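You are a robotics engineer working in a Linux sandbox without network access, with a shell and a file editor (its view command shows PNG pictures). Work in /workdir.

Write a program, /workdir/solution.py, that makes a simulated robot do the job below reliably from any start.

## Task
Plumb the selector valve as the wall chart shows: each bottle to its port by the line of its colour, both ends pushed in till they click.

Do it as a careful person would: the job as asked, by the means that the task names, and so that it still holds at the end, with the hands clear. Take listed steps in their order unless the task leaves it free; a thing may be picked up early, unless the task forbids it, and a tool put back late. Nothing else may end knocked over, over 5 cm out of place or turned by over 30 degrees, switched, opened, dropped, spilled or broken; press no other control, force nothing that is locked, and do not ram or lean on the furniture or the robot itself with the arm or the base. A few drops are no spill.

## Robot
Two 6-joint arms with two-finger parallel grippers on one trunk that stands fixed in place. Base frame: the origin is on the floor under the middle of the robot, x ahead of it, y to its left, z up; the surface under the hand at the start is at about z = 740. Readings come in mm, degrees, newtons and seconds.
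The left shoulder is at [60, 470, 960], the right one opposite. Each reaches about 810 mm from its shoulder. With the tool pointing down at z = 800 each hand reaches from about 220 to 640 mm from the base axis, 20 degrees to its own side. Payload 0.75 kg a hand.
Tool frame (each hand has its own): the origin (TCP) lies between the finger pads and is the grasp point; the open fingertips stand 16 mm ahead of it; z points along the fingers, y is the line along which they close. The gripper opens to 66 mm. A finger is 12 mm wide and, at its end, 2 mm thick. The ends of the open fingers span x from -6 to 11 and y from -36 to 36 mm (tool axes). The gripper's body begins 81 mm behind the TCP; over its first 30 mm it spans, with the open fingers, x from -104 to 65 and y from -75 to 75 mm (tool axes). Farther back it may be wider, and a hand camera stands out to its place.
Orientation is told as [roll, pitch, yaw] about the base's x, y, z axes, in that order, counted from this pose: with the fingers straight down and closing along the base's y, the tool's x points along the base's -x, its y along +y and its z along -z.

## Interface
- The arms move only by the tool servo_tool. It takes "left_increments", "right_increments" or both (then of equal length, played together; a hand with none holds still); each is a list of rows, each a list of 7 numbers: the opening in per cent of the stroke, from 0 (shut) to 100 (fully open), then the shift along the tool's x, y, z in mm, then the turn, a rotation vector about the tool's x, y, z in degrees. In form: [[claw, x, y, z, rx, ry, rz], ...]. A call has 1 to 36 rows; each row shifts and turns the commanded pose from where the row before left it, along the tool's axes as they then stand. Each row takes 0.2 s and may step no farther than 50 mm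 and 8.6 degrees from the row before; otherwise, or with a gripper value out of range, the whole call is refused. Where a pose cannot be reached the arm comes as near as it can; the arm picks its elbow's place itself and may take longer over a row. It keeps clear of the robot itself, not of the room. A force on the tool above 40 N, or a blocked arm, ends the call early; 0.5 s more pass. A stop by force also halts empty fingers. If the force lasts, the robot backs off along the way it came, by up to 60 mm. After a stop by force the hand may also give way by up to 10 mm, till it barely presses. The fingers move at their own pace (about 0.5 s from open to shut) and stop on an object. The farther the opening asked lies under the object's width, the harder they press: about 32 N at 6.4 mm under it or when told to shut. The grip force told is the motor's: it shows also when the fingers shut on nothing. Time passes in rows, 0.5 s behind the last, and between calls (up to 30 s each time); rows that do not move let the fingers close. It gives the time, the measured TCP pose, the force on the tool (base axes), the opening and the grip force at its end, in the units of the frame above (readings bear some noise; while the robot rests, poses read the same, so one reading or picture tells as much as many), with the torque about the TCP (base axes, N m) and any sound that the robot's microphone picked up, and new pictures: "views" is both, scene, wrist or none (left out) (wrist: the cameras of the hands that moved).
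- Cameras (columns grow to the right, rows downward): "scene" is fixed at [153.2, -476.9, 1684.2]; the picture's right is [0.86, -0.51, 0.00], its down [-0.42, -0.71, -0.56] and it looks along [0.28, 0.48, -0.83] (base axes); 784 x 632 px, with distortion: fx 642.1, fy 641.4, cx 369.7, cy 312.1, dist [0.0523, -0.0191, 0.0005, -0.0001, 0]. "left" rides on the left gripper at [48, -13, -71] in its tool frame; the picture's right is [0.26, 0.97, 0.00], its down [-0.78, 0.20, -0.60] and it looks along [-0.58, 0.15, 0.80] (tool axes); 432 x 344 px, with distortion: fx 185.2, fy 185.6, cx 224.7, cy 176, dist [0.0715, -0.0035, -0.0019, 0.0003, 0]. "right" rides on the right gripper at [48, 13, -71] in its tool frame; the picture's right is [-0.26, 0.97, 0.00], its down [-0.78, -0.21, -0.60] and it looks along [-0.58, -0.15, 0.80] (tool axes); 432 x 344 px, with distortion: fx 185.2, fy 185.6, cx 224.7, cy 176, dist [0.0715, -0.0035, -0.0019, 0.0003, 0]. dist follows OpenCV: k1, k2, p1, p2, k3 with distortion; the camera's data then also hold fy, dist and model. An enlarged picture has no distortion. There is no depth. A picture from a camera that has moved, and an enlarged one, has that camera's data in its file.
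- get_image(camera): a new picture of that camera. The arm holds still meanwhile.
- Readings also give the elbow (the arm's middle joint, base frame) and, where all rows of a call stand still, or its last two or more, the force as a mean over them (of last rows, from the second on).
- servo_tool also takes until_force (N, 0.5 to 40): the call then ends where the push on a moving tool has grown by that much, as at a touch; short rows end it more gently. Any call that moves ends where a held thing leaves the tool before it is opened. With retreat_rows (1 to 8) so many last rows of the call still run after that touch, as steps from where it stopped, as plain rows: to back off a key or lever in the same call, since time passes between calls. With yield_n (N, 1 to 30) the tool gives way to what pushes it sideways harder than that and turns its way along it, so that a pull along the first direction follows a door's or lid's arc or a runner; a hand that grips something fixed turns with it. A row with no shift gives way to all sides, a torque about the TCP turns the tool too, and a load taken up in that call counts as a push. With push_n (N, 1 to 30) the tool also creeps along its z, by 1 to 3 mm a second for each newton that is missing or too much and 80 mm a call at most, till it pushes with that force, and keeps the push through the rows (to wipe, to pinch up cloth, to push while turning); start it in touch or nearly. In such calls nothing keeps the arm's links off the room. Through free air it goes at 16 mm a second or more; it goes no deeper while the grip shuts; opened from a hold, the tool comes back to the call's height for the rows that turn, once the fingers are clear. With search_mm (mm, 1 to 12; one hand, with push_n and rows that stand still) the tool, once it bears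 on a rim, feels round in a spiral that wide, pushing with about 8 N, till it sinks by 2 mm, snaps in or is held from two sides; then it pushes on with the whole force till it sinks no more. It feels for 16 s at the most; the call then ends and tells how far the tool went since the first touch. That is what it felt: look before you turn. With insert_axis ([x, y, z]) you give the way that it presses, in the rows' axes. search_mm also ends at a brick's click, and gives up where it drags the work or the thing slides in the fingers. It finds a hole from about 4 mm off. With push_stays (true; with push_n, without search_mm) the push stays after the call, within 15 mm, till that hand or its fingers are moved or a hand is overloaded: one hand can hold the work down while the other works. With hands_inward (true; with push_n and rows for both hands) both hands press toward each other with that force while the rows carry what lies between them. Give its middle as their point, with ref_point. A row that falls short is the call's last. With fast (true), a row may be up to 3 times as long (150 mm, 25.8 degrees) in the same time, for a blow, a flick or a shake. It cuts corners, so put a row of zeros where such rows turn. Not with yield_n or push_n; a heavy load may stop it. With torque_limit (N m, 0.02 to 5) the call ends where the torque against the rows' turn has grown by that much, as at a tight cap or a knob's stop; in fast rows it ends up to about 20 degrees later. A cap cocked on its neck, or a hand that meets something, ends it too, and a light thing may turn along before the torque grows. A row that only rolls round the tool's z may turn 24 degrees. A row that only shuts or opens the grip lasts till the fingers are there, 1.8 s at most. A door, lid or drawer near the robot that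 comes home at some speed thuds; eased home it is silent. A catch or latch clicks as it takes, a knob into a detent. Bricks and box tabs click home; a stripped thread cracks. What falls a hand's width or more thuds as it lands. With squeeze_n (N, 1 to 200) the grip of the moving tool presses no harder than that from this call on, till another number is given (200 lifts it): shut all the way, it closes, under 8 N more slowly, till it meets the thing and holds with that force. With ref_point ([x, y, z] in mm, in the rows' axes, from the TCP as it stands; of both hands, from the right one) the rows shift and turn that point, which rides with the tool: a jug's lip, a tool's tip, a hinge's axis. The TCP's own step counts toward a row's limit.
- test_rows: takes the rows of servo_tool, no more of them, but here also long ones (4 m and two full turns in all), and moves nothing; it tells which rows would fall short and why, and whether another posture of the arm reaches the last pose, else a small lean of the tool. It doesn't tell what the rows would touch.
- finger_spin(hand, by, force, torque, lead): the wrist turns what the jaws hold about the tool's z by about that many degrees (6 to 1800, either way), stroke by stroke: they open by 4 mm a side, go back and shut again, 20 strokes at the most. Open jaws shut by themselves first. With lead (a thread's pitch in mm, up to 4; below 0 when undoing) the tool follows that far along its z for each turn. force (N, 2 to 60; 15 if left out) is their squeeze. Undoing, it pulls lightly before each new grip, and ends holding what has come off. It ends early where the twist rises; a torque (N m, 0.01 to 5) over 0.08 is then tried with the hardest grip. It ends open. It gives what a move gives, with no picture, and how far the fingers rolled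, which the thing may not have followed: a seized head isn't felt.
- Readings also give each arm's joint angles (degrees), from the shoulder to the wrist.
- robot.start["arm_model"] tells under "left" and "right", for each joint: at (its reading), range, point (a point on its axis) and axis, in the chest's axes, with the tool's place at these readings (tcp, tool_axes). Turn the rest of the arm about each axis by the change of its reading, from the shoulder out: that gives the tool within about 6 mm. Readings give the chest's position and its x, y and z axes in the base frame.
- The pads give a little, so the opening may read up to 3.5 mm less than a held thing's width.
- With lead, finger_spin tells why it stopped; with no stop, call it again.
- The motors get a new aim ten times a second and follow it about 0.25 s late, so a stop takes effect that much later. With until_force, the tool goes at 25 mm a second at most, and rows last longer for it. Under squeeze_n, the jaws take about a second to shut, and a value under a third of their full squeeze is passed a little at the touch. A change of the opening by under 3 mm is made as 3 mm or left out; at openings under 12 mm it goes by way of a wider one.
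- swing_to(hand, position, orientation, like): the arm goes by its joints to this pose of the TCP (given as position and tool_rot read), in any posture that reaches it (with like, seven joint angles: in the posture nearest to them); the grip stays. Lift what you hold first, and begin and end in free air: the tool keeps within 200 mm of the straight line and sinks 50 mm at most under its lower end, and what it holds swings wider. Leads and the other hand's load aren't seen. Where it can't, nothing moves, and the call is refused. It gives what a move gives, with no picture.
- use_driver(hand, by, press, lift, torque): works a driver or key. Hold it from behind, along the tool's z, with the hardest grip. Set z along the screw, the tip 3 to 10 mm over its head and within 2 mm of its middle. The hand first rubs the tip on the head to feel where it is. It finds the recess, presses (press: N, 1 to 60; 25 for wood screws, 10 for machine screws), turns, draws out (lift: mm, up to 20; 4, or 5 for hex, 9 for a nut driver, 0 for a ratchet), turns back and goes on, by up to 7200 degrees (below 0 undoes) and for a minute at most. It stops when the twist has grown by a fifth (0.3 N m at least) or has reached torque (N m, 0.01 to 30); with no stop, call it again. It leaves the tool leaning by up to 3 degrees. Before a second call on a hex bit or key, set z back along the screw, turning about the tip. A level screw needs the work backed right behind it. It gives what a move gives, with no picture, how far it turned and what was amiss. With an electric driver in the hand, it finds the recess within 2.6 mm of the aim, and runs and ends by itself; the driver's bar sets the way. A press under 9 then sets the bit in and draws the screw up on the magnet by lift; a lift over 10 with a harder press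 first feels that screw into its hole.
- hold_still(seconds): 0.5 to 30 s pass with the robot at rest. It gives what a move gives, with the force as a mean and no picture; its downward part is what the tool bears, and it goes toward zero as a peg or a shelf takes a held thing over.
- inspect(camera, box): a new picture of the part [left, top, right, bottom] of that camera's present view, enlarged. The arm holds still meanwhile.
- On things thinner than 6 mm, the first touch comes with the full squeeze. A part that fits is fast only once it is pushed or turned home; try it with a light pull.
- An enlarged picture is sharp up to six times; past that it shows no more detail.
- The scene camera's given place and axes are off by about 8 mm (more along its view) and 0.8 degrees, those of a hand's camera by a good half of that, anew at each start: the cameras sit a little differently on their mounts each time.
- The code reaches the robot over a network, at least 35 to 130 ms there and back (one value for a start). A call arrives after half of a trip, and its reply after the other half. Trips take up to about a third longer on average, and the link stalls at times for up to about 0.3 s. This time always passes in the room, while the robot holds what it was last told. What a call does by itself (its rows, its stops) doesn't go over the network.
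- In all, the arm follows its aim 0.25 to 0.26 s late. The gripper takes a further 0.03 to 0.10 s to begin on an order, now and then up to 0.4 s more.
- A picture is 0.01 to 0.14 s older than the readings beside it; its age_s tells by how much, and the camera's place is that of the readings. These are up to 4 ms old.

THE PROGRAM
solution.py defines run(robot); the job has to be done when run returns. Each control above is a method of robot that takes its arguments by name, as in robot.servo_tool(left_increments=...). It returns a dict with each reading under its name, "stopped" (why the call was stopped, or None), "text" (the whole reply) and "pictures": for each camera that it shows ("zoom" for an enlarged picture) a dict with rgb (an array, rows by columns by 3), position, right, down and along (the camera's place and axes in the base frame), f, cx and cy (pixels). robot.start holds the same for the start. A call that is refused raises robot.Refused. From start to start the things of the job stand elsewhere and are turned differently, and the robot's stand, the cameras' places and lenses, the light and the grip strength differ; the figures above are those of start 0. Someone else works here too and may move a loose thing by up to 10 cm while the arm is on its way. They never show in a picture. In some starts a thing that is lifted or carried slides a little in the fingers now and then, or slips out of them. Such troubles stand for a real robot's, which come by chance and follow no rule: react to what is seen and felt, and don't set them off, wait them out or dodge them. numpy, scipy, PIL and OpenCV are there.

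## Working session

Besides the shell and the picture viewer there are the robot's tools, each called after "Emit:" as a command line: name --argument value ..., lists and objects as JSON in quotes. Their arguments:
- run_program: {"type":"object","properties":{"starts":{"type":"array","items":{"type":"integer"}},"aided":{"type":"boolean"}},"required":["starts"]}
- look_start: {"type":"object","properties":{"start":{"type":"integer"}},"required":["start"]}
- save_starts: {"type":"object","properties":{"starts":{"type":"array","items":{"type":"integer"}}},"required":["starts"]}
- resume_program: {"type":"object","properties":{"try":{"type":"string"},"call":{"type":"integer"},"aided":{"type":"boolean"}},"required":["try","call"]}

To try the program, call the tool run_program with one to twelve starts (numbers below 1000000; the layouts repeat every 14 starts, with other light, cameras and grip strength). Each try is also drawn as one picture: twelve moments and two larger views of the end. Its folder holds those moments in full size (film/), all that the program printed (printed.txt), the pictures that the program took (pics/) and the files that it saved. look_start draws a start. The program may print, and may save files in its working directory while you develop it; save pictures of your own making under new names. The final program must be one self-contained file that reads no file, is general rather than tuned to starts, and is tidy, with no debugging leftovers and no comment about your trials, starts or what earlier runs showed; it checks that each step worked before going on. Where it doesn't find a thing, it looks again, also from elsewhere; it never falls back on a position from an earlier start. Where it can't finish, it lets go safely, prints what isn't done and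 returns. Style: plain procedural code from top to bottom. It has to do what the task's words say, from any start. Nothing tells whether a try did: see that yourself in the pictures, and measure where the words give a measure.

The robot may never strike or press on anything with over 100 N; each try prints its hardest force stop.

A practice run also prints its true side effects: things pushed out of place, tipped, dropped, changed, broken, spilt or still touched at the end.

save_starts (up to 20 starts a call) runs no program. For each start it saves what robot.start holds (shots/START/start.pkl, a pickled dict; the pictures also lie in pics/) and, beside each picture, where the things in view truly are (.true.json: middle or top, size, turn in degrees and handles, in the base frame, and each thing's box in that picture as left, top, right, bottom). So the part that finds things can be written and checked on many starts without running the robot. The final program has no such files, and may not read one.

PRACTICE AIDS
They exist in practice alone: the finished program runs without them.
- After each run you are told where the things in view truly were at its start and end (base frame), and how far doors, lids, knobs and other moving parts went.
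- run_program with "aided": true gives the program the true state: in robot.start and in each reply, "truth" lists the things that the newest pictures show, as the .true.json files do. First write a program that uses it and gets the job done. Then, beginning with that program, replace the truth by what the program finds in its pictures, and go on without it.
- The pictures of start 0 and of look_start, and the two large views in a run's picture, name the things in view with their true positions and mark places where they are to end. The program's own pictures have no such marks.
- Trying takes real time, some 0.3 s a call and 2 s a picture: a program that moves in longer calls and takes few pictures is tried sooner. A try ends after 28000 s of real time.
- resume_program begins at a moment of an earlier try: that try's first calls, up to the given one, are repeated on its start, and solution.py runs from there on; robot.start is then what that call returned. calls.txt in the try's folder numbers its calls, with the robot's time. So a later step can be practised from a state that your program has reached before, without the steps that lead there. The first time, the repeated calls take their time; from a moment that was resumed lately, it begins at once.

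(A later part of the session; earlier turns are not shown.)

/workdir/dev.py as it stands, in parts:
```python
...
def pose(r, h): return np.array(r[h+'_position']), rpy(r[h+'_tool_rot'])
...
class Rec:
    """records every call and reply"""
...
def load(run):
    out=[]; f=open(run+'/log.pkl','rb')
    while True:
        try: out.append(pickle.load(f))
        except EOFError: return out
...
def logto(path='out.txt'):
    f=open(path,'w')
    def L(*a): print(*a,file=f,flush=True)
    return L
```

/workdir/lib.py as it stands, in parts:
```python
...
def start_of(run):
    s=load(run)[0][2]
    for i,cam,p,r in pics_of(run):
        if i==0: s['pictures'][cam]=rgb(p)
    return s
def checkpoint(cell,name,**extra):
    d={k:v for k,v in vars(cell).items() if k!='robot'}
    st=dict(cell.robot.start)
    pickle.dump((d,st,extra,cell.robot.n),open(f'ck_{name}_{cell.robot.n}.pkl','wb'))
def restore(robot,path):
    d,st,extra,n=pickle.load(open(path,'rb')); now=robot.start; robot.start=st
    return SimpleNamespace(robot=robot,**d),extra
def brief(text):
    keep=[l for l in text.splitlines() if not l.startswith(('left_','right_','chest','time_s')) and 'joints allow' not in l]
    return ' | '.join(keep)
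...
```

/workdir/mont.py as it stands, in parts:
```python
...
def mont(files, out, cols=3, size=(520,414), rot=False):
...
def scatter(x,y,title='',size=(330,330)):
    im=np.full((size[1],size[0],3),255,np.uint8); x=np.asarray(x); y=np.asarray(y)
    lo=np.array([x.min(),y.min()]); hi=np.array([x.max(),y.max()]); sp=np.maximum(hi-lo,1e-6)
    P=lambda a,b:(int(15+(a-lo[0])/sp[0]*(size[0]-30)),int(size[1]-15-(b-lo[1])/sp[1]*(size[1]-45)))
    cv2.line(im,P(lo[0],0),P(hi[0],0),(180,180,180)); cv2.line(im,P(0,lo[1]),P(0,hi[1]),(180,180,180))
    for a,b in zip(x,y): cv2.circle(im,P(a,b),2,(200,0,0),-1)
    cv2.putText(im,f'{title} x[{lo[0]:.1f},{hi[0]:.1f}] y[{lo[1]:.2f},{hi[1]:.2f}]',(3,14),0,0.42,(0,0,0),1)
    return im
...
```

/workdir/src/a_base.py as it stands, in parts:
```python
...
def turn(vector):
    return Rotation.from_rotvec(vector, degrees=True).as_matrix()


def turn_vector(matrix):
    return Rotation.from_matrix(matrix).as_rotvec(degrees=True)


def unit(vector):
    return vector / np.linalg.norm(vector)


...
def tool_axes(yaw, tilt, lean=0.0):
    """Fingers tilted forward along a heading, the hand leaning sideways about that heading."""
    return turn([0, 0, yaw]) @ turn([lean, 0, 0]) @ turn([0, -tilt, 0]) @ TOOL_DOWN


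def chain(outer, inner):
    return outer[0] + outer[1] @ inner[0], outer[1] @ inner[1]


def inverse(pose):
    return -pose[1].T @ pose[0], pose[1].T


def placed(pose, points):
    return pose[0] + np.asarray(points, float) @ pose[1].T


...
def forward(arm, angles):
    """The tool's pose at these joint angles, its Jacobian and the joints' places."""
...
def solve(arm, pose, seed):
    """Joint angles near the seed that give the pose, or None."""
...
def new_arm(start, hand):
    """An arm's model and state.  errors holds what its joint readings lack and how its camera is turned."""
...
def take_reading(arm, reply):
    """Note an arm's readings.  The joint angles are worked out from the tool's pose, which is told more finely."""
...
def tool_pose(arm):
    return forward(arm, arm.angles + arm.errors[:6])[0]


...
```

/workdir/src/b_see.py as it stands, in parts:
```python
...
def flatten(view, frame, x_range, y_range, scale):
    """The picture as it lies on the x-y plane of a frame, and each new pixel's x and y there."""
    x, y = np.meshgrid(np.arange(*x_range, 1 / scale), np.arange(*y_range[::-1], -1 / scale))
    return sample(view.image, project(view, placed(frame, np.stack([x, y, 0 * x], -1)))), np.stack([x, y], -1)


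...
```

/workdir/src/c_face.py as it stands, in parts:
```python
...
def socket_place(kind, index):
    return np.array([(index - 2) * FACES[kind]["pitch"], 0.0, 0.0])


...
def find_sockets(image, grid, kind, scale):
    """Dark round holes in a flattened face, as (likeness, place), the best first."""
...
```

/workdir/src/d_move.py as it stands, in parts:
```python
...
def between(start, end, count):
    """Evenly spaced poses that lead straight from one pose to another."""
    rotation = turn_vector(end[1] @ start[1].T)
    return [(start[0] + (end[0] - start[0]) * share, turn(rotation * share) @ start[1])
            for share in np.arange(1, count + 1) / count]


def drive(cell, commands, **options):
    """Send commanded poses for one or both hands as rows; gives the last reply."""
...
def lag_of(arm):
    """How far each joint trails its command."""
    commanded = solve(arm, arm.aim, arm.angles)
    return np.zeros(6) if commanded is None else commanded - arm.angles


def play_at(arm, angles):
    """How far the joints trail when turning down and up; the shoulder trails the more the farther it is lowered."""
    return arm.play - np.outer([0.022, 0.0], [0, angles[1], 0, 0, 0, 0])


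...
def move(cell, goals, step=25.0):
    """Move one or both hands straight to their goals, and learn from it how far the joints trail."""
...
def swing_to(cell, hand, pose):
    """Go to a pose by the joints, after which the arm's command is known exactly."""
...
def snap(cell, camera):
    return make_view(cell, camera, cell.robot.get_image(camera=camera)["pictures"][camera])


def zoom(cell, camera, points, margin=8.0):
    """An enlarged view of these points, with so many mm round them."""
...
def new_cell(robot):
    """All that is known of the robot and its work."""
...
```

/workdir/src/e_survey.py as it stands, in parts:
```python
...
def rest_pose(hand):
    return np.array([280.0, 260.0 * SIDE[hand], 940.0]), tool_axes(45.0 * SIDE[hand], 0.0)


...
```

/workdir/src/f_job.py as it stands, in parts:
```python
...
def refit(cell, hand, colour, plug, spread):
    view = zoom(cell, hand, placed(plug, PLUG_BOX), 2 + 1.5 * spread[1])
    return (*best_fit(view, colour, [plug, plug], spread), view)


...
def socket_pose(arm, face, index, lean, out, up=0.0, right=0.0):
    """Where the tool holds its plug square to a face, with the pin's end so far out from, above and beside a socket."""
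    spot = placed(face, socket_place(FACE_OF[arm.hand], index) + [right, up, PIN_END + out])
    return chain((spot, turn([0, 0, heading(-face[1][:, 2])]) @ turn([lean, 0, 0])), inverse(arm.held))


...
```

View /workdir/view/m.png

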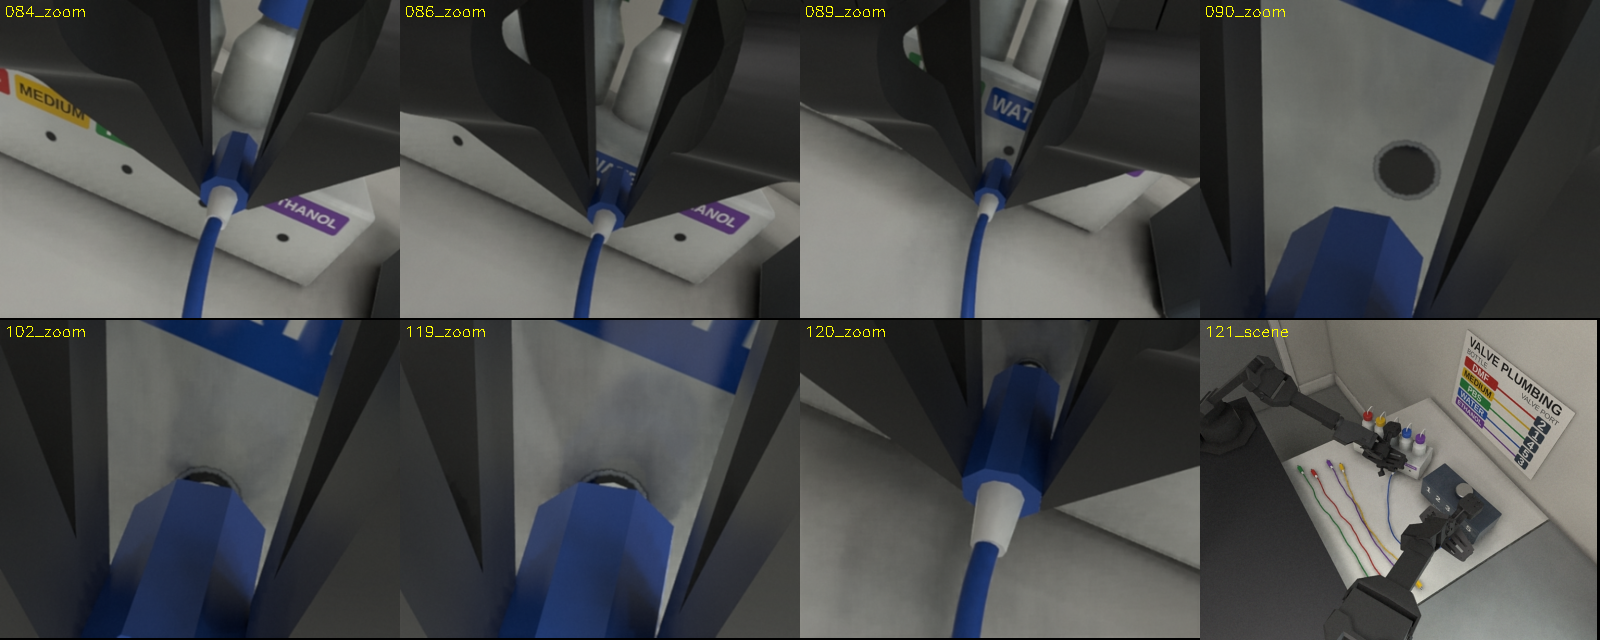

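```bash
cd /workdir && cat > u3.py <<'E'
from lib import *
from mont import mont, scatter
def trace(runs):
    log=load(runs[0])
    for r in runs[1:]: log+=load(r)[1:]
    s=start_of(runs[0]); arms={h:new_arm(s,h) for h in HANDS}; out={h:[] for h in HANDS}
    for n,(name,kw,r) in enumerate(log[1:],1):
        if name=='swing_to':
            a=arms[kw['hand']]; a.aim=np.array(kw['position']),Rotation.from_euler('xyz',kw['orientation'],degrees=True).as_matrix()@TOOL_DOWN; take_reading(a,r)
        if name!='servo_tool': continue
        for h,a in arms.items():
            q0=a.angles.copy(); take_reading(a,r); rows=kw.get(h+'_increments')
            for row in rows or []: a.aim=chain(a.aim,(np.array(row[1:4]),turn(row[4:])))
            if not rows: continue
            _,J,_=forward(a,a.angles); J=J.copy(); J[:3]=np.degrees(J[:3])/1000
            F=np.r_[r.get(h+'_mean force',r[h+'_contact_force']),r[h+'_torque']]; F[:3]=r[h+'_contact_force']
            out[h].append(SimpleNamespace(n=n,q=a.angles.copy(),dq=a.angles-q0,lag=lag_of(a),J=J,F=F,tau=-J.T@F))
    return out
if __name__=='__main__':
    out=trace(['runs/015_start0']); o2=trace(['runs/014_start0']); ims=[]
    for O in (out['left'],o2['left']+o2['right']):
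        lag=np.array([o.lag for o in O]); tau=np.array([o.tau for o in O])
        for j in range(6):
            k,b=np.polyfit(lag[:,j],tau[:,j],1); print(j,'K Nm/deg',round(k,3),'zero lag',round(-b/k,3),'res',np.std(tau[:,j]-k*lag[:,j]-b).round(3))
            ims.append(scatter(lag[:,j],tau[:,j],f'{j}',(265,265)))
    mont(ims,'view/m.png',6,(265,265))
    for o in out['left'][-24:]: print(o.n,'d',o.dq,'lag',o.lag,'tau',o.tau,o.F[3:])
    print(o.q); print(o.J)
E
rm -f view/m.png; python3 u3.py
```

```text
0 K Nm/deg 2.392 zero lag 0.033 res 0.552
1 K Nm/deg 0.541 zero lag -1.578 res 1.178
2 K Nm/deg 3.057 zero lag -0.143 res 0.826
3 K Nm/deg 1.532 zero lag -0.077 res 0.386
4 K Nm/deg 1.544 zero lag 0.385 res 1.375
5 K Nm/deg 0.096 zero lag 0.112 res 0.038
0 K Nm/deg 0.343 zero lag 0.029 res 0.244
1 K Nm/deg 0.658 zero lag -0.731 res 0.436
2 K Nm/deg 1.592 zero lag -0.299 res 0.511
3 K Nm/deg 0.387 zero lag 0.135 res 0.165
4 K Nm/deg -0.138 zero lag 0.056 res 0.426
5 K Nm/deg 0.014 zero lag 0.113 res 0.028
72 d [-0.04  3.2   1.13 -1.27 -4.03  1.99] lag [ 0.15 -0.36  0.18 -0.49 -0.43  0.55] tau [ 0.11  0.76  0.35  0.05 -0.09 -0.03] [0.07 0.08 0.07]
75 d [-0.19  0.16 -0.28 -0.38 -0.11  0.34] lag [-0.26 -0.37 -0.79  0.07 -0.24 -0.51] tau [ 0.29 -0.26 -1.59 -0.18 -1.22 -0.03] [0.02 0.04 0.04]
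76 d [-0.62  0.04 -0.24  0.57  0.01 -1.49] lag [-0.1  -0.3  -1.02  0.1   0.04 -0.03] tau [ 0.56 -0.49 -1.86 -0.08 -1.38  0.02] [0.07 0.01 0.01]
77 d [-0.01  0.15 -0.49 -0.11  0.1   0.38] lag [-0.15 -0.31 -0.94  0.33  0.11 -0.13] tau [ 0.44 -0.6  -1.92 -0.15 -1.31  0.01] [-0.04 -0.02 -0.03]
78 d [-0.3   0.27 -0.71  0.77  0.51 -0.53] lag [-0.09 -0.5  -0.33 -0.11 -0.32 -0.05] tau [ 0.28 -0.2  -0.64  0.01 -0.54  0.02] [0.11 0.06 0.03]
79 d [ 0.   -0.04  0.39 -0.38 -0.51 -0.16] lag [-0.14 -3.05  0.35 -0.41 -0.24  0.04] tau [-1.41  0.07  1.97 -0.11  1.59 -0.07] [0.1  0.02 0.12]
80 d [-0.04 -0.03  0.02  0.16 -0.04 -0.22] lag [-0.25 -3.08  0.36 -0.53 -0.07  0.22] tau [-2.37 -0.36  2.27 -0.35  2.19  0.05] [-0.06  0.09 -0.08]
81 d [ 0.    0.01 -0.15 -0.02  0.31 -0.32] lag [-0.46 -2.97 -0.12 -0.59 -0.21  0.58] tau [-2.12 -3.49 -0.98 -0.9   0.87  0.15] [-0.25  0.26 -0.27]
82 d [-0.09  0.2  -0.59  0.15  0.28  0.83] lag [-0.78 -0.46 -0.32 -0.66 -0.69 -0.16] tau [-2.16  0.14 -3.28 -0.91 -2.52 -0.08] [-0.01 -0.12  0.08]
83 d [ 0.01  0.03  0.21 -0.18 -0.39 -0.48] lag [-1.31 -0.49  0.31 -0.5  -0.72 -0.71] tau [-4.09  3.64  0.8  -0.74 -0.54 -0.12] [ 0.21 -0.04  0.23]
85 d [-0.01 -0.04  0.16 -0.01 -0.25 -0.06] lag [-1.5  -0.34 -0.06 -0.4  -0.46 -0.92] tau [-3.62  3.29  0.48 -0.67 -0.71 -0.11] [ 0.23 -0.03  0.23]
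86 d [-0.05  0.01 -0.02  0.2  -0.02 -0.43] lag [-1.66 -0.24 -0.25 -0.52 -0.42 -0.77] tau [-4.28  3.04  0.03 -0.86 -0.87 -0.08] [ 0.18 -0.08  0.17]
87 d [-0.05  0.02 -0.01  0.18  0.   -0.32] lag [-1.81 -0.15 -0.46 -0.61 -0.4  -0.72] tau [-3.99  2.87 -0.59 -0.83 -1.36 -0.04] [ 0.25 -0.05  0.15]
88 d [-0.04  0.03 -0.04  0.16 -0.04 -0.22] lag [-1.97 -0.07 -0.64 -0.68 -0.34 -0.78] tau [-4.61  2.79 -0.99 -1.12 -1.6  -0.11] [ 0.2  -0.03  0.21]
89 d [-0.04 -0.    0.02  0.15 -0.06 -0.2 ] lag [-2.13  0.04 -0.88 -0.75 -0.25 -0.85] tau [-5.11  2.38 -1.56 -1.32 -1.81 -0.11] [ 0.13 -0.07  0.18]
90 d [-0.04  0.05 -0.12  0.16  0.06 -0.14] lag [-2.29  0.11 -0.99 -0.82 -0.28 -0.99] tau [-5.68  1.18 -3.16 -1.69 -2.58 -0.09] [ 0.11 -0.06  0.15]
91 d [-0.34  0.24 -0.39  0.14  0.08 -0.54] lag [-2.15 -0.02 -0.83 -0.87 -0.33 -0.72] tau [-4.85  0.99 -3.15 -1.5  -2.6  -0.08] [ 0.12 -0.03  0.14]
92 d [-0.03  0.    0.    0.12 -0.07  0.01] lag [-2.32  0.1  -1.07 -0.9  -0.22 -1.01] tau [-4.88  1.75 -2.8  -1.42 -2.58 -0.1 ] [ 0.11 -0.08  0.15]
93 d [-0.08  0.11 -0.2   0.34  0.1  -0.46] lag [-2.44  0.11 -1.1  -1.14 -0.29 -0.83] tau [-6.37  1.61 -2.97 -1.89 -2.55 -0.14] [ 0.04 -0.04  0.17]
94 d [-0.03  0.11 -0.   -0.   -0.14 -0.08] lag [-2.61  0.13 -1.35 -1.05 -0.11 -1.02] tau [-5.94  1.15 -3.78 -1.89 -2.99 -0.12] [-0.04 -0.07  0.11]
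95 d [-0.09  0.2  -0.31  0.32  0.15 -0.37] lag [-2.73  0.06 -1.29 -1.28 -0.22 -0.93] tau [-6.65  0.67 -4.09 -2.13 -3.09 -0.14] [ 0.03 -0.01  0.16]
96 d [-0.02  0.33 -0.39  0.14  0.15 -0.1 ] lag [-2.91 -0.15 -1.15 -1.32 -0.33 -1.11] tau [-6.93  1.42 -3.76 -2.11 -3.07 -0.09] [ 0.   -0.01  0.09]
97 d [-0.08  0.03 -0.05  0.3  -0.03 -0.32] lag [-3.03 -0.05 -1.36 -1.52 -0.26 -1.07] tau [-7.72  0.77 -3.9  -2.41 -2.87 -0.14] [-0.05  0.02  0.13]
98 d [-0.06  0.23 -0.31  0.18  0.13 -0.27] lag [-3.16 -0.15 -1.31 -1.6  -0.34 -1.09] tau [-7.87 -0.05 -4.86 -2.56 -3.36 -0.13] [-0.03  0.01  0.13]
[ 48.27  52.91  61.68 -22.26  52.    85.13]
[[-0.41 -0.12 -0.21 -0.13 -0.09 -0.  ]
 [-0.44  0.13  0.23 -0.08  0.17  0.  ]
 [-0.   -0.6  -0.32 -0.05 -0.04 -0.  ]
 [ 0.    0.75  0.75 -0.61  0.8  -0.39]
 [ 0.    0.67  0.67  0.68  0.5  -0.01]
 [-1.    0.    0.    0.42  0.34  0.92]]
```

View /workdir/view/m.png

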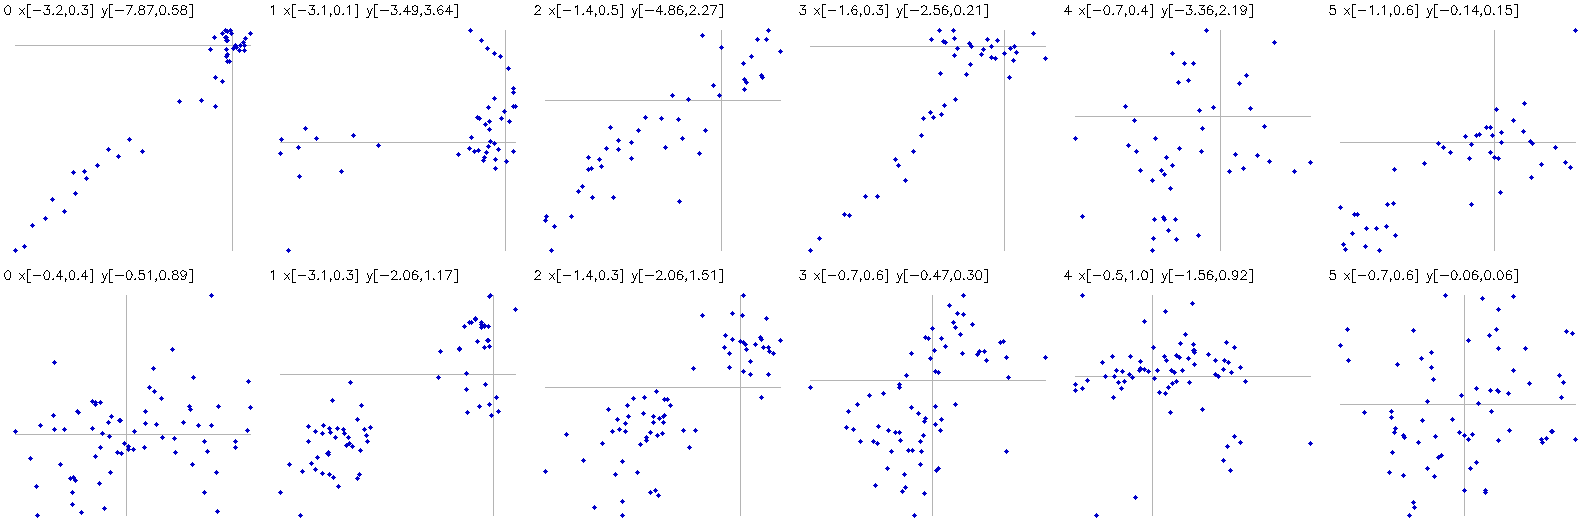

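```bash
cd /workdir && cat > solution.py <<'E'
import sys; sys.path.insert(0,'/workdir')
from lib import *
def run(robot):
    robot=Rec(robot); L=logto(); cell=new_cell(robot); h='left'; a=cell.arms[h]
    swing_to(cell,'right',rest_pose('right'))
    P=(np.array([400,100,880.]),tool_axes(15,25)); swing_to(cell,h,P)
    q=solve(a,a.aim,a.angles)
    def cmd(*qs): return drive(cell,{h:[forward(a,x)[0] for x in qs]})
    d=np.array([1,1,1,1,1,1.])
    cmd(q+d,q+2*d,q+2.5*d,q+3*d,q+3*d); q=q+3*d
    L('plain small steps of 0.04')
    for k in range(14):
        q=q+0.04*d; r=cmd(q,q); L(lag_of(a),a.angles)
    L('steps of 0.3')
    for k in range(8):
        q=q+0.3*d; r=cmd(q,q,q); L(lag_of(a))
    L('steps of 0.04 with kick in j2 band')
    for k in range(14):
        q=q+0.04*d; r=cmd(q-[0,1.0,0,0,0,0],q,q); L(lag_of(a),a.angles)
    L('steps of 0.3 with kick in j2 band')
    for k in range(8):
        q=q+0.3*d; r=cmd(q-[0,1.0,0,0,0,0],q,q); L(lag_of(a))
    L('only j1 steps 0.04')
    for k in range(12):
        q=q+[0.04,0,0,0,0,0]; r=cmd(q,q); L(lag_of(a),a.angles)
E
```

```text
(no output)
```

Emit:
run_program --starts '[0]' --aided true

```text
start 0: the program ran to its end; ended at 66 s after 59 calls; force stops 0; side effects: none; picture: runs/016_start0/film.png
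truly, at the start (base frame, mm): green line middle [237.0, 9.0, 743.0]; green connector middle [227.0, 250.0, 747.0], turned -2.0 degrees; red line middle [272.0, -30.0, 743.0]; red connector middle [261.0, 210.0, 747.0], turned -10.0 degrees; red connector middle [283.0, -271.0, 747.0], turned -3.0 degrees; purple line middle [327.0, -22.0, 743.0]; purple connector middle [325.0, 219.0, 747.0], turned -7.0 degrees; purple connector middle [328.0, -263.0, 747.0], turned -4.0 degrees; yellow line middle [358.0, -55.0, 743.0]; yellow connector middle [356.0, 186.0, 747.0], turned -7.0 degrees; yellow connector middle [359.0, -295.0, 747.0], turned -6.0 degrees; blue line middle [395.0, -23.0, 743.0]; blue connector middle [392.0, 218.0, 747.0], turned -5.0 degrees; blue connector middle [397.0, -263.0, 747.0], turned -6.0 degrees; bottle station middle [538.0, 138.0, 826.0], turned -62.0 degrees; selector valve middle [601.0, -161.0, 797.0], turned -83.0 degrees
truly, at the end (base frame, mm): green line middle [237.0, 9.0, 743.0]; green connector middle [227.0, 250.0, 747.0], turned -2.0 degrees; green connector middle [247.0, -232.0, 747.0], turned -6.0 degrees; red line middle [272.0, -30.0, 743.0]; red connector middle [261.0, 210.0, 747.0], turned -10.0 degrees; red connector middle [283.0, -271.0, 747.0], turned -3.0 degrees; purple line middle [327.0, -22.0, 743.0]; purple connector middle [325.0, 219.0, 747.0], turned -7.0 degrees; purple connector middle [328.0, -263.0, 747.0], turned -4.0 degrees; yellow line middle [358.0, -55.0, 743.0]; yellow connector middle [356.0, 186.0, 747.0], turned -7.0 degrees; yellow connector middle [359.0, -295.0, 747.0], turned -6.0 degrees; blue line middle [395.0, -23.0, 743.0]; blue connector middle [392.0, 218.0, 747.0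], turned -5.0 degrees; blue connector middle [397.0, -263.0, 747.0], turned -6.0 degrees; bottle station middle [538.0, 138.0, 826.0], turned -62.0 degrees
```

```bash
cd /workdir && cat runs/016_start0/out.txt
```

```text
plain small steps of 0.04
[ 0.11  0.14 -0.35  0.03  0.39  0.09] [ 59.72  32.33  89.88 -25.01  61.51  88.17]
[ 0.1   0.06 -0.28  0.09  0.39  0.03] [ 59.78  32.45  89.85 -25.03  61.55  88.26]
[ 0.09  0.12 -0.38  0.15  0.52 -0.02] [ 59.82  32.43  89.99 -25.05  61.46  88.35]
[ 0.14  0.11 -0.39  0.1   0.45  0.04] [ 59.81  32.48  90.04 -24.97  61.56  88.33]
[ 0.17  0.15 -0.44  0.05  0.57  0.1 ] [ 59.82  32.48  90.13 -24.87  61.49  88.32]
[ 0.17  0.18 -0.42  0.09  0.52  0.09] [ 59.86  32.49  90.15 -24.88  61.58  88.36]
[ 0.17 -0.03 -0.38 -0.33  0.12  0.47] [ 59.91  32.74  90.14 -24.42  62.02  88.02]
[ 0.18 -0.   -0.36 -0.18  0.15  0.31] [ 59.94  32.75  90.16 -24.52  62.03  88.22]
[ 0.15  0.08 -0.43 -0.14  0.33  0.26] [ 60.01  32.71  90.28 -24.52  61.89  88.32]
[ 0.15 -0.02 -0.38 -0.2   0.14  0.17] [ 60.05  32.85  90.27 -24.43  62.12  88.44]
[ 0.18 -0.07 -0.38 -0.11  0.22  0.23] [ 60.06  32.94  90.31 -24.47  62.07  88.42]
[ 0.24 -0.09 -0.26 -0.18  0.15  0.37] [ 60.04  33.    90.23 -24.36  62.19  88.32]
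[ 0.19 -0.07 -0.21 -0.15  0.18  0.32] [ 60.12  33.02  90.22 -24.35  62.2   88.41]
[ 0.15 -0.06 -0.29 -0.18  0.15  0.38] [ 60.21  33.05  90.33 -24.28  62.27  88.4 ]
steps of 0.3
[ 0.19 -0.01 -0.17 -0.23  0.18  0.02]
[ 0.05  0.04 -0.16  0.04  0.3  -0.07]
[ 0.07 -0.05 -0.14 -0.06  0.01  0.28]
[ 0.13 -0.03 -0.07 -0.23  0.27  0.09]
[ 0.01  0.04 -0.14  0.05  0.38  0.1 ]
[ 0.01 -0.08  0.   -0.07 -0.01  0.1 ]
[ 0.08  0.01 -0.16 -0.12  0.28  0.29]
[ 0.01 -0.08 -0.03  0.01  0.13 -0.03]
steps of 0.04 with kick in j2 band
[-0.01 -0.05 -0.35 -0.12  0.2  -0.04] [ 62.8   35.48  92.84 -21.9   64.66  91.26]
[ 0.05 -0.06 -0.36 -0.14  0.07  0.12] [ 62.79  35.53  92.89 -21.84  64.82  91.14]
[ 0.02 -0.01 -0.34 -0.15 -0.03  0.02] [ 62.85  35.52  92.9  -21.79  64.97  91.27]
[-0.07 -0.01 -0.34 -0.05  0.02 -0.23] [ 62.98  35.56  92.95 -21.85  64.96  91.56]
[-0.01 -0.26 -0.27 -0.2  -0.3  -0.13] [ 62.97  35.85  92.92 -21.66  65.32  91.5 ]
[-0.15 -0.2  -0.29 -0.38 -0.03 -0.03] [ 63.14  35.83  92.98 -21.45  65.09  91.44]
[-0.14 -0.17 -0.28 -0.26  0.   -0.18] [ 63.18  35.84  93.01 -21.52  65.09  91.63]
[-0.06 -0.21 -0.25 -0.07 -0.03 -0.13] [ 63.14  35.92  93.02 -21.68  65.17  91.63]
[-0.05 -0.18 -0.26 -0.19  0.1  -0.23] [ 63.16  35.93  93.07 -21.52  65.07  91.76]
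[-0.06 -0.1  -0.41 -0.05  0.14 -0.04] [ 63.21  35.89  93.25 -21.61  65.07  91.62]
[-0.01 -0.04 -0.44 -0.03  0.21 -0.1 ] [ 63.21  35.87  93.33 -21.59  65.05  91.72]
[ 0.01 -0.15 -0.38 -0.09  0.07 -0.05] [ 63.22  36.02  93.3  -21.49  65.23  91.7 ]
[ 0.03 -0.22 -0.28 -0.09  0.01 -0.13] [ 63.25  36.13  93.24 -21.46  65.33  91.82]
[ 0.08 -0.21 -0.23 -0.17  0.05 -0.09] [ 63.23  36.16  93.23 -21.33  65.33  91.82]
steps of 0.3 with kick in j2 band
[ 0.06  0.01 -0.11 -0.02  0.04  0.01]
[ 0.08 -0.18 -0.08  0.06  0.08 -0.05]
[ 0.14 -0.02 -0.06  0.02  0.42  0.12]
[ 0.08  0.13 -0.32  0.05  0.31 -0.26]
[ 0.02 -0.02 -0.18 -0.13  0.05 -0.07]
[-0.    0.05 -0.36  0.01  0.22  0.12]
[ 0.12 -0.07 -0.17 -0.08 -0.07  0.05]
[ 0.13  0.16 -0.25  0.15  0.38 -0.02]
only j1 steps 0.04
[ 0.12  0.19 -0.3   0.24  0.38 -0.14] [ 65.63  38.16  95.71 -19.34  67.39  94.27]
[ 0.18  0.17 -0.27  0.2   0.35 -0.2 ] [ 65.62  38.18  95.68 -19.3   67.43  94.33]
[ 0.19  0.14 -0.2   0.17  0.21 -0.2 ] [ 65.64  38.21  95.61 -19.28  67.57  94.33]
[ 0.23  0.14 -0.2   0.17  0.21 -0.2 ] [ 65.64  38.21  95.61 -19.28  67.57  94.33]
[ 0.26  0.08 -0.12  0.16  0.08 -0.2 ] [ 65.66  38.27  95.53 -19.26  67.69  94.33]
[ 0.31  0.08 -0.11  0.16  0.08 -0.19] [ 65.65  38.27  95.52 -19.26  67.7   94.32]
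[ 0.36  0.05 -0.06  0.12  0.03 -0.25] [ 65.64  38.3   95.47 -19.22  67.74  94.38]
[ 0.4   0.05 -0.06  0.12  0.03 -0.25] [ 65.64  38.3   95.47 -19.22  67.74  94.38]
[ 0.4   0.07 -0.07  0.09 -0.09 -0.26] [ 65.67  38.28  95.47 -19.2   67.87  94.4 ]
[ 0.44  0.07 -0.07  0.09 -0.09 -0.26] [ 65.67  38.28  95.47 -19.2   67.87  94.4 ]
[ 0.48  0.01  0.03  0.08 -0.22 -0.25] [ 65.68  38.34  95.38 -19.18  68.    94.38]
[ 0.51  0.    0.05  0.08 -0.24 -0.25] [ 65.68  38.35  95.35 -19.18  68.01  94.38]
```

```bash
cd /workdir && python3 - <<'E'
from lib import *
log=load('runs/016_start0'); a=new_arm(start_of('runs/016_start0'),'left')
for n,(name,kw,r) in enumerate(log):
    if n>=46 or 3<=n<=12:
        take_reading(a,r); print(n,r['time_s'],r['left_position'],r['left_tool_rot'],np.array(r['left_joint angles'])[JOINTS],a.angles-np.array(r['left_joint angles'])[JOINTS],r['left_elbow'],r['left_contact_force'],r['chest position'])
print(log[-1][1])
E
```

```text
3 4.5 [356.7, 109.7, 836.8] [6.9, -20.8, 14.4] [ 59.7  32.3  89.8 -25.   61.5  88.1] [-0.01 -0.01  0.07  0.   -0.05  0.01] [166.0, 288.1, 1181.9] [1.1, -0.9, 2.1] [0.1, -0.0, 960.0]
4 5.5 [356.4, 109.9, 836.4] [7.0, -20.8, 14.4] [ 59.7  32.3  89.9 -25.   61.5  88.1] [ 0.02  0.03 -0.02 -0.01  0.01  0.07] [166.0, 288.1, 1181.9] [0.3, -0.1, 1.2] [0.1, -0.0, 960.0]
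5 6.5 [356.0, 109.8, 835.6] [7.1, -20.8, 14.4] [ 59.8  32.4  89.9 -25.   61.5  88.2] [-0.02  0.05 -0.05 -0.03  0.05  0.06] [165.8, 288.0, 1181.1] [-0.2, -0.2, 2.1] [0.1, -0.0, 960.0]
6 7.5 [355.5, 110.0, 835.2] [7.1, -20.8, 14.4] [ 59.8  32.4  90.  -25.   61.5  88.3] [ 0.02  0.03 -0.01 -0.05 -0.04  0.05] [165.8, 288.0, 1181.1] [0.2, -0.8, 2.0] [0.1, -0.0, 960.0]
7 8.5 [355.0, 110.7, 834.5] [7.3, -20.7, 14.4] [ 59.8  32.4  90.1 -25.   61.5  88.3] [ 0.01  0.08 -0.06  0.03  0.06  0.03] [166.0, 286.9, 1181.0] [0.0, 0.4, 0.9] [0.1, -0.0, 960.0]
8 9.5 [354.5, 110.8, 834.0] [7.3, -20.6, 14.4] [ 59.8  32.5  90.2 -24.9  61.5  88.3] [ 0.02 -0.02 -0.07  0.03 -0.01  0.02] [166.0, 286.9, 1181.0] [1.0, 0.1, 0.4] [0.1, -0.0, 960.0]
9 10.5 [354.1, 111.0, 833.9] [7.4, -20.6, 14.4] [ 59.8  32.5  90.2 -24.9  61.5  88.3] [ 0.06 -0.01 -0.05  0.02  0.08  0.06] [166.0, 286.9, 1181.0] [0.8, 0.0, 1.3] [0.1, -0.0, 960.0]
10 11.6 [351.8, 112.3, 831.6] [8.1, -20.1, 14.2] [ 59.9  32.7  90.2 -24.4  62.   88. ] [ 0.01  0.04 -0.06 -0.02  0.02  0.02] [167.2, 286.1, 1179.8] [-2.1, 1.9, 1.8] [0.1, -0.0, 960.0]
11 12.6 [351.8, 112.4, 831.5] [8.1, -20.2, 14.3] [ 59.9  32.7  90.2 -24.5  62.   88.2] [ 0.04  0.05 -0.04 -0.02  0.03  0.02] [165.9, 285.9, 1180.1] [0.7, 0.6, 0.8] [0.1, -0.0, 960.0]
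12 13.6 [351.2, 112.1, 831.3] [8.0, -20.2, 14.3] [ 60.   32.7  90.2 -24.5  62.   88.4] [ 0.01  0.01  0.08 -0.02 -0.11 -0.08] [165.9, 285.9, 1180.1] [-0.9, 0.0, 1.5] [0.1, -0.0, 960.0]
46 53.0 [276.9, 145.2, 774.2] [21.7, -15.4, 14.8] [ 65.3  38.1  95.3 -19.4  67.5  93.8] [-0.01  0.02 -0.02  0.07  0.05 -0.02] [156.9, 259.0, 1159.1] [1.0, -1.0, 1.2] [0.1, -0.0, 960.0]
47 54.2 [274.0, 146.1, 772.5] [21.9, -15.4, 14.8] [ 65.6  38.1  95.7 -19.3  67.4  94.2] [-0.01  0.09 -0.04  0.05  0.   -0.05] [156.1, 259.1, 1159.2] [1.1, -2.2, 7.5] [-0.0, -0.0, 960.0]
48 55.2 [273.9, 146.2, 772.6] [21.9, -15.5, 14.8] [ 65.6  38.1  95.7 -19.3  67.4  94.3] [ 0.03  0.06  0.01 -0.04 -0.01 -0.03] [156.1, 259.1, 1159.2] [1.3, -0.6, 7.7] [0.1, -0.1, 960.0]
49 56.2 [273.9, 146.2, 772.6] [21.9, -15.5, 14.9] [ 65.6  38.1  95.7 -19.3  67.4  94.3] [ 0.02  0.08 -0.02 -0.    0.03  0.03] [156.1, 259.1, 1159.2] [0.6, 1.2, 5.7] [0.1, -0.0, 960.0]
50 57.2 [273.7, 146.2, 772.7] [22.0, -15.5, 14.9] [ 65.6  38.2  95.6 -19.2  67.5  94.3] [ 0.04  0.01  0.01 -0.08  0.07  0.03] [155.9, 258.0, 1159.1] [0.7, 2.7, 4.8] [0.1, -0.0, 960.0]
51 58.2 [273.7, 146.2, 772.7] [22.0, -15.5, 14.9] [ 65.6  38.2  95.6 -19.2  67.6  94.3] [ 0.04  0.01  0.01 -0.08 -0.03  0.03] [155.9, 258.0, 1159.1] [0.2, 3.5, 4.0] [0.1, -0.0, 960.0]
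52 59.2 [273.6, 146.2, 772.7] [22.1, -15.5, 14.9] [ 65.6  38.2  95.6 -19.2  67.7  94.3] [ 0.06  0.07 -0.07 -0.06 -0.01  0.03] [155.9, 258.0, 1159.1] [0.1, 3.8, 4.4] [0.1, -0.0, 960.0]
53 60.2 [273.7, 146.2, 772.7] [22.1, -15.5, 14.9] [ 65.6  38.2  95.5 -19.2  67.7  94.3] [ 0.05  0.07  0.02 -0.06 -0.    0.02] [155.9, 258.0, 1159.1] [0.9, 3.1, 5.7] [0.1, -0.0, 960.0]
54 61.2 [273.7, 146.1, 772.7] [22.1, -15.5, 15.0] [ 65.6  38.2  95.5 -19.2  67.7  94.3] [ 0.04  0.1  -0.03 -0.02  0.04  0.08] [155.9, 258.0, 1159.1] [1.9, 3.7, 7.1] [0.1, -0.0, 960.0]
55 62.2 [273.7, 146.1, 772.7] [22.1, -15.5, 15.0] [ 65.6  38.3  95.5 -19.2  67.7  94.3] [ 0.04  0.   -0.03 -0.02  0.04  0.08] [155.9, 258.0, 1159.1] [2.1, 1.4, 7.1] [0.1, -0.0, 960.0]
56 63.2 [273.3, 146.3, 773.0] [22.2, -15.5, 15.0] [ 65.7  38.3  95.5 -19.2  67.9  94.3] [-0.03 -0.02 -0.03  0.   -0.03  0.1 ] [155.9, 258.0, 1159.1] [0.6, 3.5, 4.0] [0.1, -0.0, 960.0]
57 64.2 [273.3, 146.3, 773.0] [22.2, -15.5, 15.0] [ 65.7  38.3  95.4 -19.2  67.9  94.3] [-0.03 -0.02  0.07  0.   -0.03  0.1 ] [155.9, 258.0, 1159.1] [2.1, 3.5, 4.4] [0.1, -0.0, 960.0]
58 65.2 [273.3, 146.3, 773.0] [22.3, -15.5, 15.0] [ 65.7  38.3  95.4 -19.2  68.   94.3] [-0.02  0.04 -0.02  0.02  0.    0.08] [156.0, 258.0, 1158.0] [1.4, 3.6, 4.7] [0.1, -0.0, 960.0]
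59 66.2 [273.3, 146.2, 773.0] [22.3, -15.5, 15.0] [ 65.7  38.3  95.4 -19.2  68.   94.3] [-0.02  0.05 -0.05  0.02  0.01  0.08] [156.0, 258.0, 1158.0] [1.8, 4.3, 4.3] [0.1, -0.0, 960.0]
{'left_increments': [[100.0, 0.24775492921196474, -0.05387924071442285, -0.09527808145696781, 0.010572591766559485, -0.014558390155149582, 0.0357249713705762], [100.0, 0.0, 0.0, 0.0, -4.326834416687166e-16, -1.7147103841485684e-15, -1.806619061566117e-15]]}
```

```bash
cd /workdir && cat > exp.py <<'E'
from lib import *
STIFFNESS=np.array([2.4,2.8,3.0,1.7,1.7,0.5])
def press(cell,hand,pose,force,rows=2):
    arm=cell.arms[hand]; wanted=solve(arm,pose,arm.angles+arm.errors[:6]); J=forward(arm,wanted)[1]; wanted=wanted-arm.errors[:6]
    down,up=play_at(arm,wanted); share=np.clip((wanted-arm.angles)/[0.04,0.04,0.06,0.1,0.1,0.2],-1,1)
    cmd=forward(arm,wanted+(up+down)/2+share*(up-down)/2+np.degrees(force@J[:3])/1000/STIFFNESS)[0]
    return drive(cell,{hand:between(arm.aim,cmd,rows)+[cmd]})
def aim_by_hole(cell,h,face,i,L):
    kind=FACE_OF[h]; s=placed(face,socket_place(kind,i)); v=zoom(cell,h,[s],15)
    image,grid=flatten(v,(s,face[1]),(-12,12),(-12,12),4.0); f=find_sockets(image,grid,kind,4.0); L('  sockets',[(round(float(q),2),p) for q,p in f])
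    if not f: return face
    d=face[1][:,:2]@f[0][1]; ray=unit(s+d-v.pose[0])
    return face[0]+d-ray*(d@ray),face[1]
E
cat > solution.py <<'E'
import sys; sys.path.insert(0,'/workdir')
from exp import *
def run(robot):
    robot=Rec(robot); L=logto(); cell,ex=restore(robot,'/workdir/runs/015_start0/ck_pre_74.pkl'); colour='blue'; face=ex['face']; lean=ex['lean']
    h='left'; a=cell.arms[h]; i=3
    def hand_check():
        plug,q,v=refit(cell,h,colour,chain(tool_pose(a),a.held),HELD_SPREAD); a.held=chain(inverse(v.tool),plug); L(robot.n,'held',a.held[0],turn_vector(a.held[1]),round(q,2),a.gap)
    hand_check()
    def pin():
        return chain(inverse(face),chain(chain(tool_pose(a),a.held),(np.array([PIN_END,0,0]),np.eye(3))))[0]-socket_place('station',i)
    def show(r,*x): L(robot.n,*x,'pin at',pin(),'F',a.force@face[1],'lag',lag_of(a),r['stopped'],brief(r['text']))
    face=aim_by_hole(cell,h,face,i,L)
    for out in (10,6): show(move(cell,{h:socket_pose(a,face,i,lean[h],out)},4))
    face=aim_by_hole(cell,h,face,i,L)
    show(move(cell,{h:socket_pose(a,face,i,lean[h],3)},4))
    bias=np.zeros(2); F=0
    for k in range(22):
        p=pin(); 
        if p[2]>-2: bias-=0.4*p[:2]*(k>0); F=0 if p[2]>1.5 else min(F+2,5); side=bias
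        else: F+=2; side=p[:2]
        r=press(cell,h,socket_pose(a,face,i,lean[h],p[2]-1.5,side[1],side[0]),-F*face[1][:,2]); show(r,F,bias)
        if r['stopped'] or F>=26 or 'click' in r['text']: break
    L(r['text'])
    s=placed(face,socket_place('station',i)); v=zoom(cell,h,[s],15); hand_check(); L(pin()); snap(cell,'scene')
    checkpoint(cell,'in',face=face,lean=lean)
E
```

```text
(no output)
```

Emit:
resume_program --try "runs/015_start0" --call 74 --aided true

```text
start 0: the program ran to its end; ended at 126 s after 31 calls; force stops 0; side effects: ln blue line a is still touched; ln blue line b is still touched; picture: runs/017_start0/film.png
truly, at the start (base frame, mm): green line middle [237.0, 9.0, 743.0]; green connector middle [227.0, 250.0, 747.0], turned -2.0 degrees; red line middle [272.0, -30.0, 743.0]; red connector middle [261.0, 210.0, 747.0], turned -10.0 degrees; red connector middle [283.0, -271.0, 747.0], turned -3.0 degrees; purple line middle [327.0, -22.0, 743.0]; purple connector middle [325.0, 219.0, 747.0], turned -7.0 degrees; purple connector middle [328.0, -263.0, 747.0], turned -4.0 degrees; yellow line middle [358.0, -55.0, 743.0]; yellow connector middle [356.0, 186.0, 747.0], turned -7.0 degrees; yellow connector middle [359.0, -295.0, 747.0], turned -6.0 degrees; blue line middle [395.0, -23.0, 743.0]; blue connector middle [392.0, 218.0, 747.0], turned -5.0 degrees; blue connector middle [397.0, -263.0, 747.0], turned -6.0 degrees; bottle station middle [538.0, 138.0, 826.0], turned -62.0 degrees; selector valve middle [601.0, -161.0, 797.0], turned -83.0 degrees
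truly, at the end (base frame, mm): green line middle [237.0, 9.0, 743.0]; green connector middle [227.0, 250.0, 747.0], turned -2.0 degrees; red line middle [272.0, -30.0, 743.0]; red connector middle [261.0, 210.0, 747.0], turned -10.0 degrees; purple line middle [322.0, -22.0, 743.0]; purple connector middle [325.0, 219.0, 747.0], turned 11.0 degrees; yellow line middle [338.0, -57.0, 743.0]; yellow connector middle [356.0, 182.0, 747.0], turned -12.0 degrees; yellow connector middle [359.0, -295.0, 747.0], turned 2.0 degrees; blue line middle [405.0, -125.0, 786.0]; blue connector middle [500.0, 60.0, 780.0], turned -58.0 degrees; blue connector middle [478.0, -266.0, 859.0], turned -40.0 degrees; bottle station middle [538.0, 138.0, 826.0], turned -62.0 degrees; selector valve middle [601.0, -161.0, 797.0], turned -83.0 degrees
```

```bash
cd /workdir && cat runs/017_start0/out.txt; rm -f view/m.png; python3 mont.py 4 400 $(ls runs/017_start0/pics/*.png | tail -4)
```

```text
1 held [-1.08  0.07 11.02] [  -0.8  -158.19   -0.91] 1.74 12.2
  sockets [(0.97, array([ 0.4 , -1.35]))]
3 pin at [0.17 0.27 9.77] F [-5.62  1.79  2.68] lag [-0.03 -0.16 -0.85 -0.61 -0.05  0.52] None 
4 pin at [ 0.4  -1.48  5.53] F [-4.64  0.59  1.27] lag [-0.2  -0.43 -0.76  0.03  0.2  -0.61] None 
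  sockets [(0.88, array([ 0.47, -0.2 ]))]
6 pin at [-0.41 -0.37  1.69] F [-6.8   0.29  1.71] lag [-0.02 -0.65 -0.54 -0.27 -0.05  0.37] None 
7 0 [0. 0.] pin at [0.75 0.4  1.74] F [-5.74  3.89  3.74] lag [-0.25 -0.63 -0.57 -0.46 -0.1   0.05] None 
8 0 [-0.3  -0.16] pin at [0.35 0.33 1.59] F [-1.12  4.7   1.44] lag [-0.25 -0.81  0.2  -0.3  -0.01 -0.09] None 
9 0 [-0.44 -0.29] pin at [0.3  0.41 1.59] F [-0.87  5.3   2.25] lag [-0.28 -0.28  0.04 -0.14 -0.22  0.02] None 
10 0 [-0.56 -0.46] pin at [0.3  0.31 1.59] F [-0.9   3.9   1.45] lag [-0.28 -0.86  0.35 -0.16 -0.35 -0.04] None 
11 0 [-0.68 -0.58] pin at [ 0.51 -0.24  1.86] F [1.13 6.51 2.52] lag [-0.23 -1.66  0.46 -0.52 -0.36  0.48] None 
12 0 [-0.88 -0.49] pin at [0.55 0.07 1.61] F [ 8.26 -2.18 -0.82] lag [-0.29 -3.03  0.43 -0.29 -0.25  0.17] None 
13 0 [-1.1  -0.51] pin at [0.46 0.02 1.96] F [10.02 -0.58 -1.81] lag [-0.27 -2.95  0.34 -0.18 -0.12  0.14] None 
14 0 [-1.28 -0.52] pin at [0.38 0.13 2.07] F [10.9  -1.88 -0.89] lag [-0.34 -2.95  0.25 -0.14  0.14  0.1 ] None 
15 0 [-1.44 -0.57] pin at [-1.47 -0.59  0.91] F [ 4.1  -2.49 -0.88] lag [-0.1  -2.71  0.28 -0.24 -0.01 -0.1 ] None 
16 2 [-0.85 -0.34] pin at [0.25 0.78 0.29] F [-7.87  0.79  5.22] lag [-0.73 -0.54 -0.02 -0.7  -0.64  0.14] None 
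17 4 [-0.95 -0.65] pin at [ 0.48 -0.04 -0.65] F [ 6.7  -3.38  4.24] lag [-1.15 -3.11  0.42 -0.75 -0.24  0.33] None 
18 5 [-1.14 -0.64] pin at [ 0.31 -0.03 -0.65] F [11.02 -4.67  3.59] lag [-1.47 -3.05  0.24 -0.55 -0.12  0.03] None 
19 5 [-1.26 -0.63] pin at [ 0.44 -0.13 -0.83] F [11.08 -2.56  4.53] lag [-1.42 -3.05  0.24 -0.7   0.13  0.24] None 
20 5 [-1.44 -0.57] pin at [ 0.34 -0.08 -0.83] F [14.19 -4.36  3.58] lag [-1.41 -2.92 -0.04 -0.96  0.58  0.48] None 
21 5 [-1.57 -0.54] pin at [ 0.55  0.32 -1.1 ] F [-6.66  0.9   8.69] lag [-1.45 -0.43 -0.55 -0.82  0.26  0.26] None 
22 5 [-1.79 -0.67] pin at [ 0.35  0.12 -1.01] F [ 7.53 -6.07  3.55] lag [-1.48 -3.07  0.3  -0.6   0.24  0.17] None 
23 5 [-1.93 -0.71] pin at [ 0.22  0.18 -0.97] F [11.15 -7.27  4.  ] lag [-1.44 -3.05  0.34 -0.83  0.21  0.51] None 
24 5 [-2.02 -0.79] pin at [ 0.24  0.17 -0.98] F [11.74 -7.66  3.53] lag [-1.44 -3.11  0.47 -1.06  0.05  0.71] None 
25 5 [-2.12 -0.86] pin at [ 0.26  0.13 -0.97] F [10.27 -6.37  5.01] lag [-1.46 -3.06  0.34 -0.9   0.03  0.58] None 
26 5 [-2.22 -0.91] pin at [ 0.17  0.44 -0.93] F [12.29 -7.16  3.14] lag [-1.46 -2.99  0.28 -0.82  0.28  0.69] None 
27 5 [-2.29 -1.08] pin at [ 0.19  0.6  -1.24] F [6.05 4.42 4.57] lag [-1.45 -0.68  0.15 -0.7   0.46  0.39] None 
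28 5 [-2.37 -1.32] pin at [ 0.19  0.58 -1.33] F [1.91 4.22 7.24] lag [-1.49 -0.31  0.14 -0.31  0.35  0.14] None 
time_s: 125.6
left_position: [499.7, 63.7, 790.6]
left_tool_rot: [-10.7, -23.3, 28.2]
left_contact_force: [-5.5, -5.1, 4.2]
left_torque: [-0.17, -0.17, -0.3]
left_finger_gap: 12.2
left_grasp_force: 32.6
left_joint angles: [49.2, 51.3, 0.0, 64.5, -25.9, 50.8, 89.3]
left_elbow: [237.0, 263.8, 1101.2]
right_position: [473.9, -261.2, 873.9]
right_tool_rot: [-1.7, -25.6, 10.5]
right_contact_force: [1.0, 1.0, -0.6]
right_torque: [0.0, -0.02, -0.03]
right_finger_gap: 12.2
right_grasp_force: 32.2
right_joint angles: [31.2, 16.4, 0.0, 109.9, -19.9, 31.8, 36.0]
right_elbow: [180.9, -397.1, 1230.8]
left joints allow a turn about the tool's z of: [260.0, -80.0]
chest position: [-0.0, -0.2, 960.0]
chest axes: [[1.0, 0.0, 0.0001], [0.0, 1.0, 0.0002], [-0.0001, -0.0002, 1.0]]
30 held [-1.15  0.08 11.04] [  -0.18 -158.87   -0.86] 1.74 12.2
[ 0.28  0.89 -1.4 ]
```

View /workdir/view/m.png

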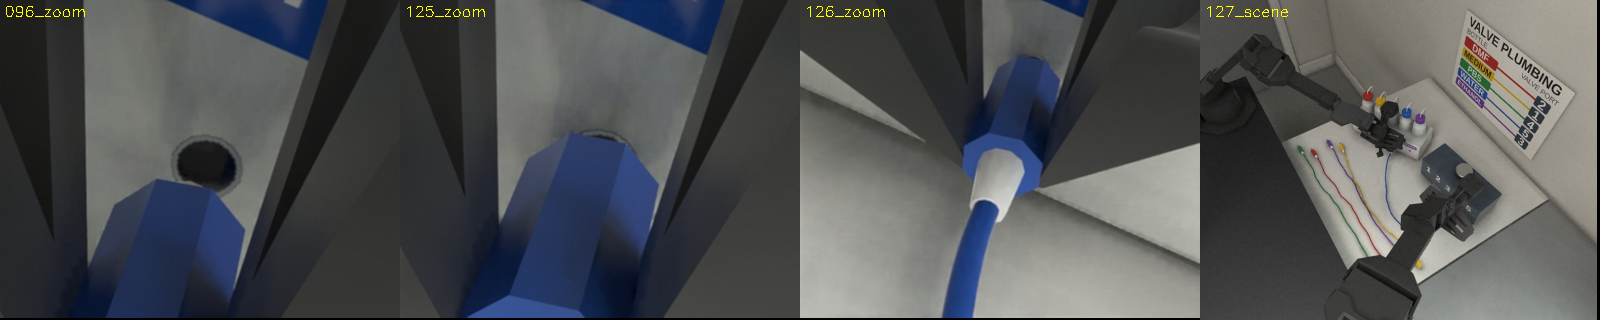

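```bash
cd /workdir && tail -5 runs/017_start0/calls.txt | cut -c1-200; ls runs/017_start0; cat > solution.py <<'E'
import sys; sys.path.insert(0,'/workdir')
from exp import *
def run(robot):
    robot=Rec(robot); L=logto(); cell,ex=restore(robot,'/workdir/runs/017_start0/ck_in_31.pkl'); colour='blue'; face=ex['face']; lean=ex['lean']
    h='left'; a=cell.arms[h]; i=3
    def hand_check():
        plug,q,v=refit(cell,h,colour,chain(tool_pose(a),a.held),HELD_SPREAD); a.held=chain(inverse(v.tool),plug); L(robot.n,'held',a.held[0],turn_vector(a.held[1]),round(q,2),a.gap)
    def pin():
        return chain(inverse(face),chain(chain(tool_pose(a),a.held),(np.array([PIN_END,0,0]),np.eye(3))))[0]-socket_place('station',i)
    def show(r,*x): L(robot.n,*x,'pin at',pin(),'F',a.force@face[1],'lag',lag_of(a),r['stopped'],brief(r['text']))
    s=placed(face,socket_place('station',i))
    for F in range(6,34,2):
        p=pin()
        r=press(cell,h,socket_pose(a,face,i,lean[h],p[2]-2,0,0),-F*face[1][:,2]); show(r,F)
        if F in (12,20): v=zoom(cell,h,[s],15)
        if r['stopped'] or 'click' in r['text']: break
    v=zoom(cell,h,[s],15); hand_check(); L(pin()); snap(cell,'scene')
    checkpoint(cell,'in',face=face,lean=lean)
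E
```

```text
101 124.4 s servo_tool
102 125.6 s servo_tool
103 125.7 s inspect
104 125.8 s inspect
105 126.2 s get_image
calls.txt
ck_in_31.pkl
film
film.png
log.pkl
out.txt
pics
printed.txt
solution.py
```

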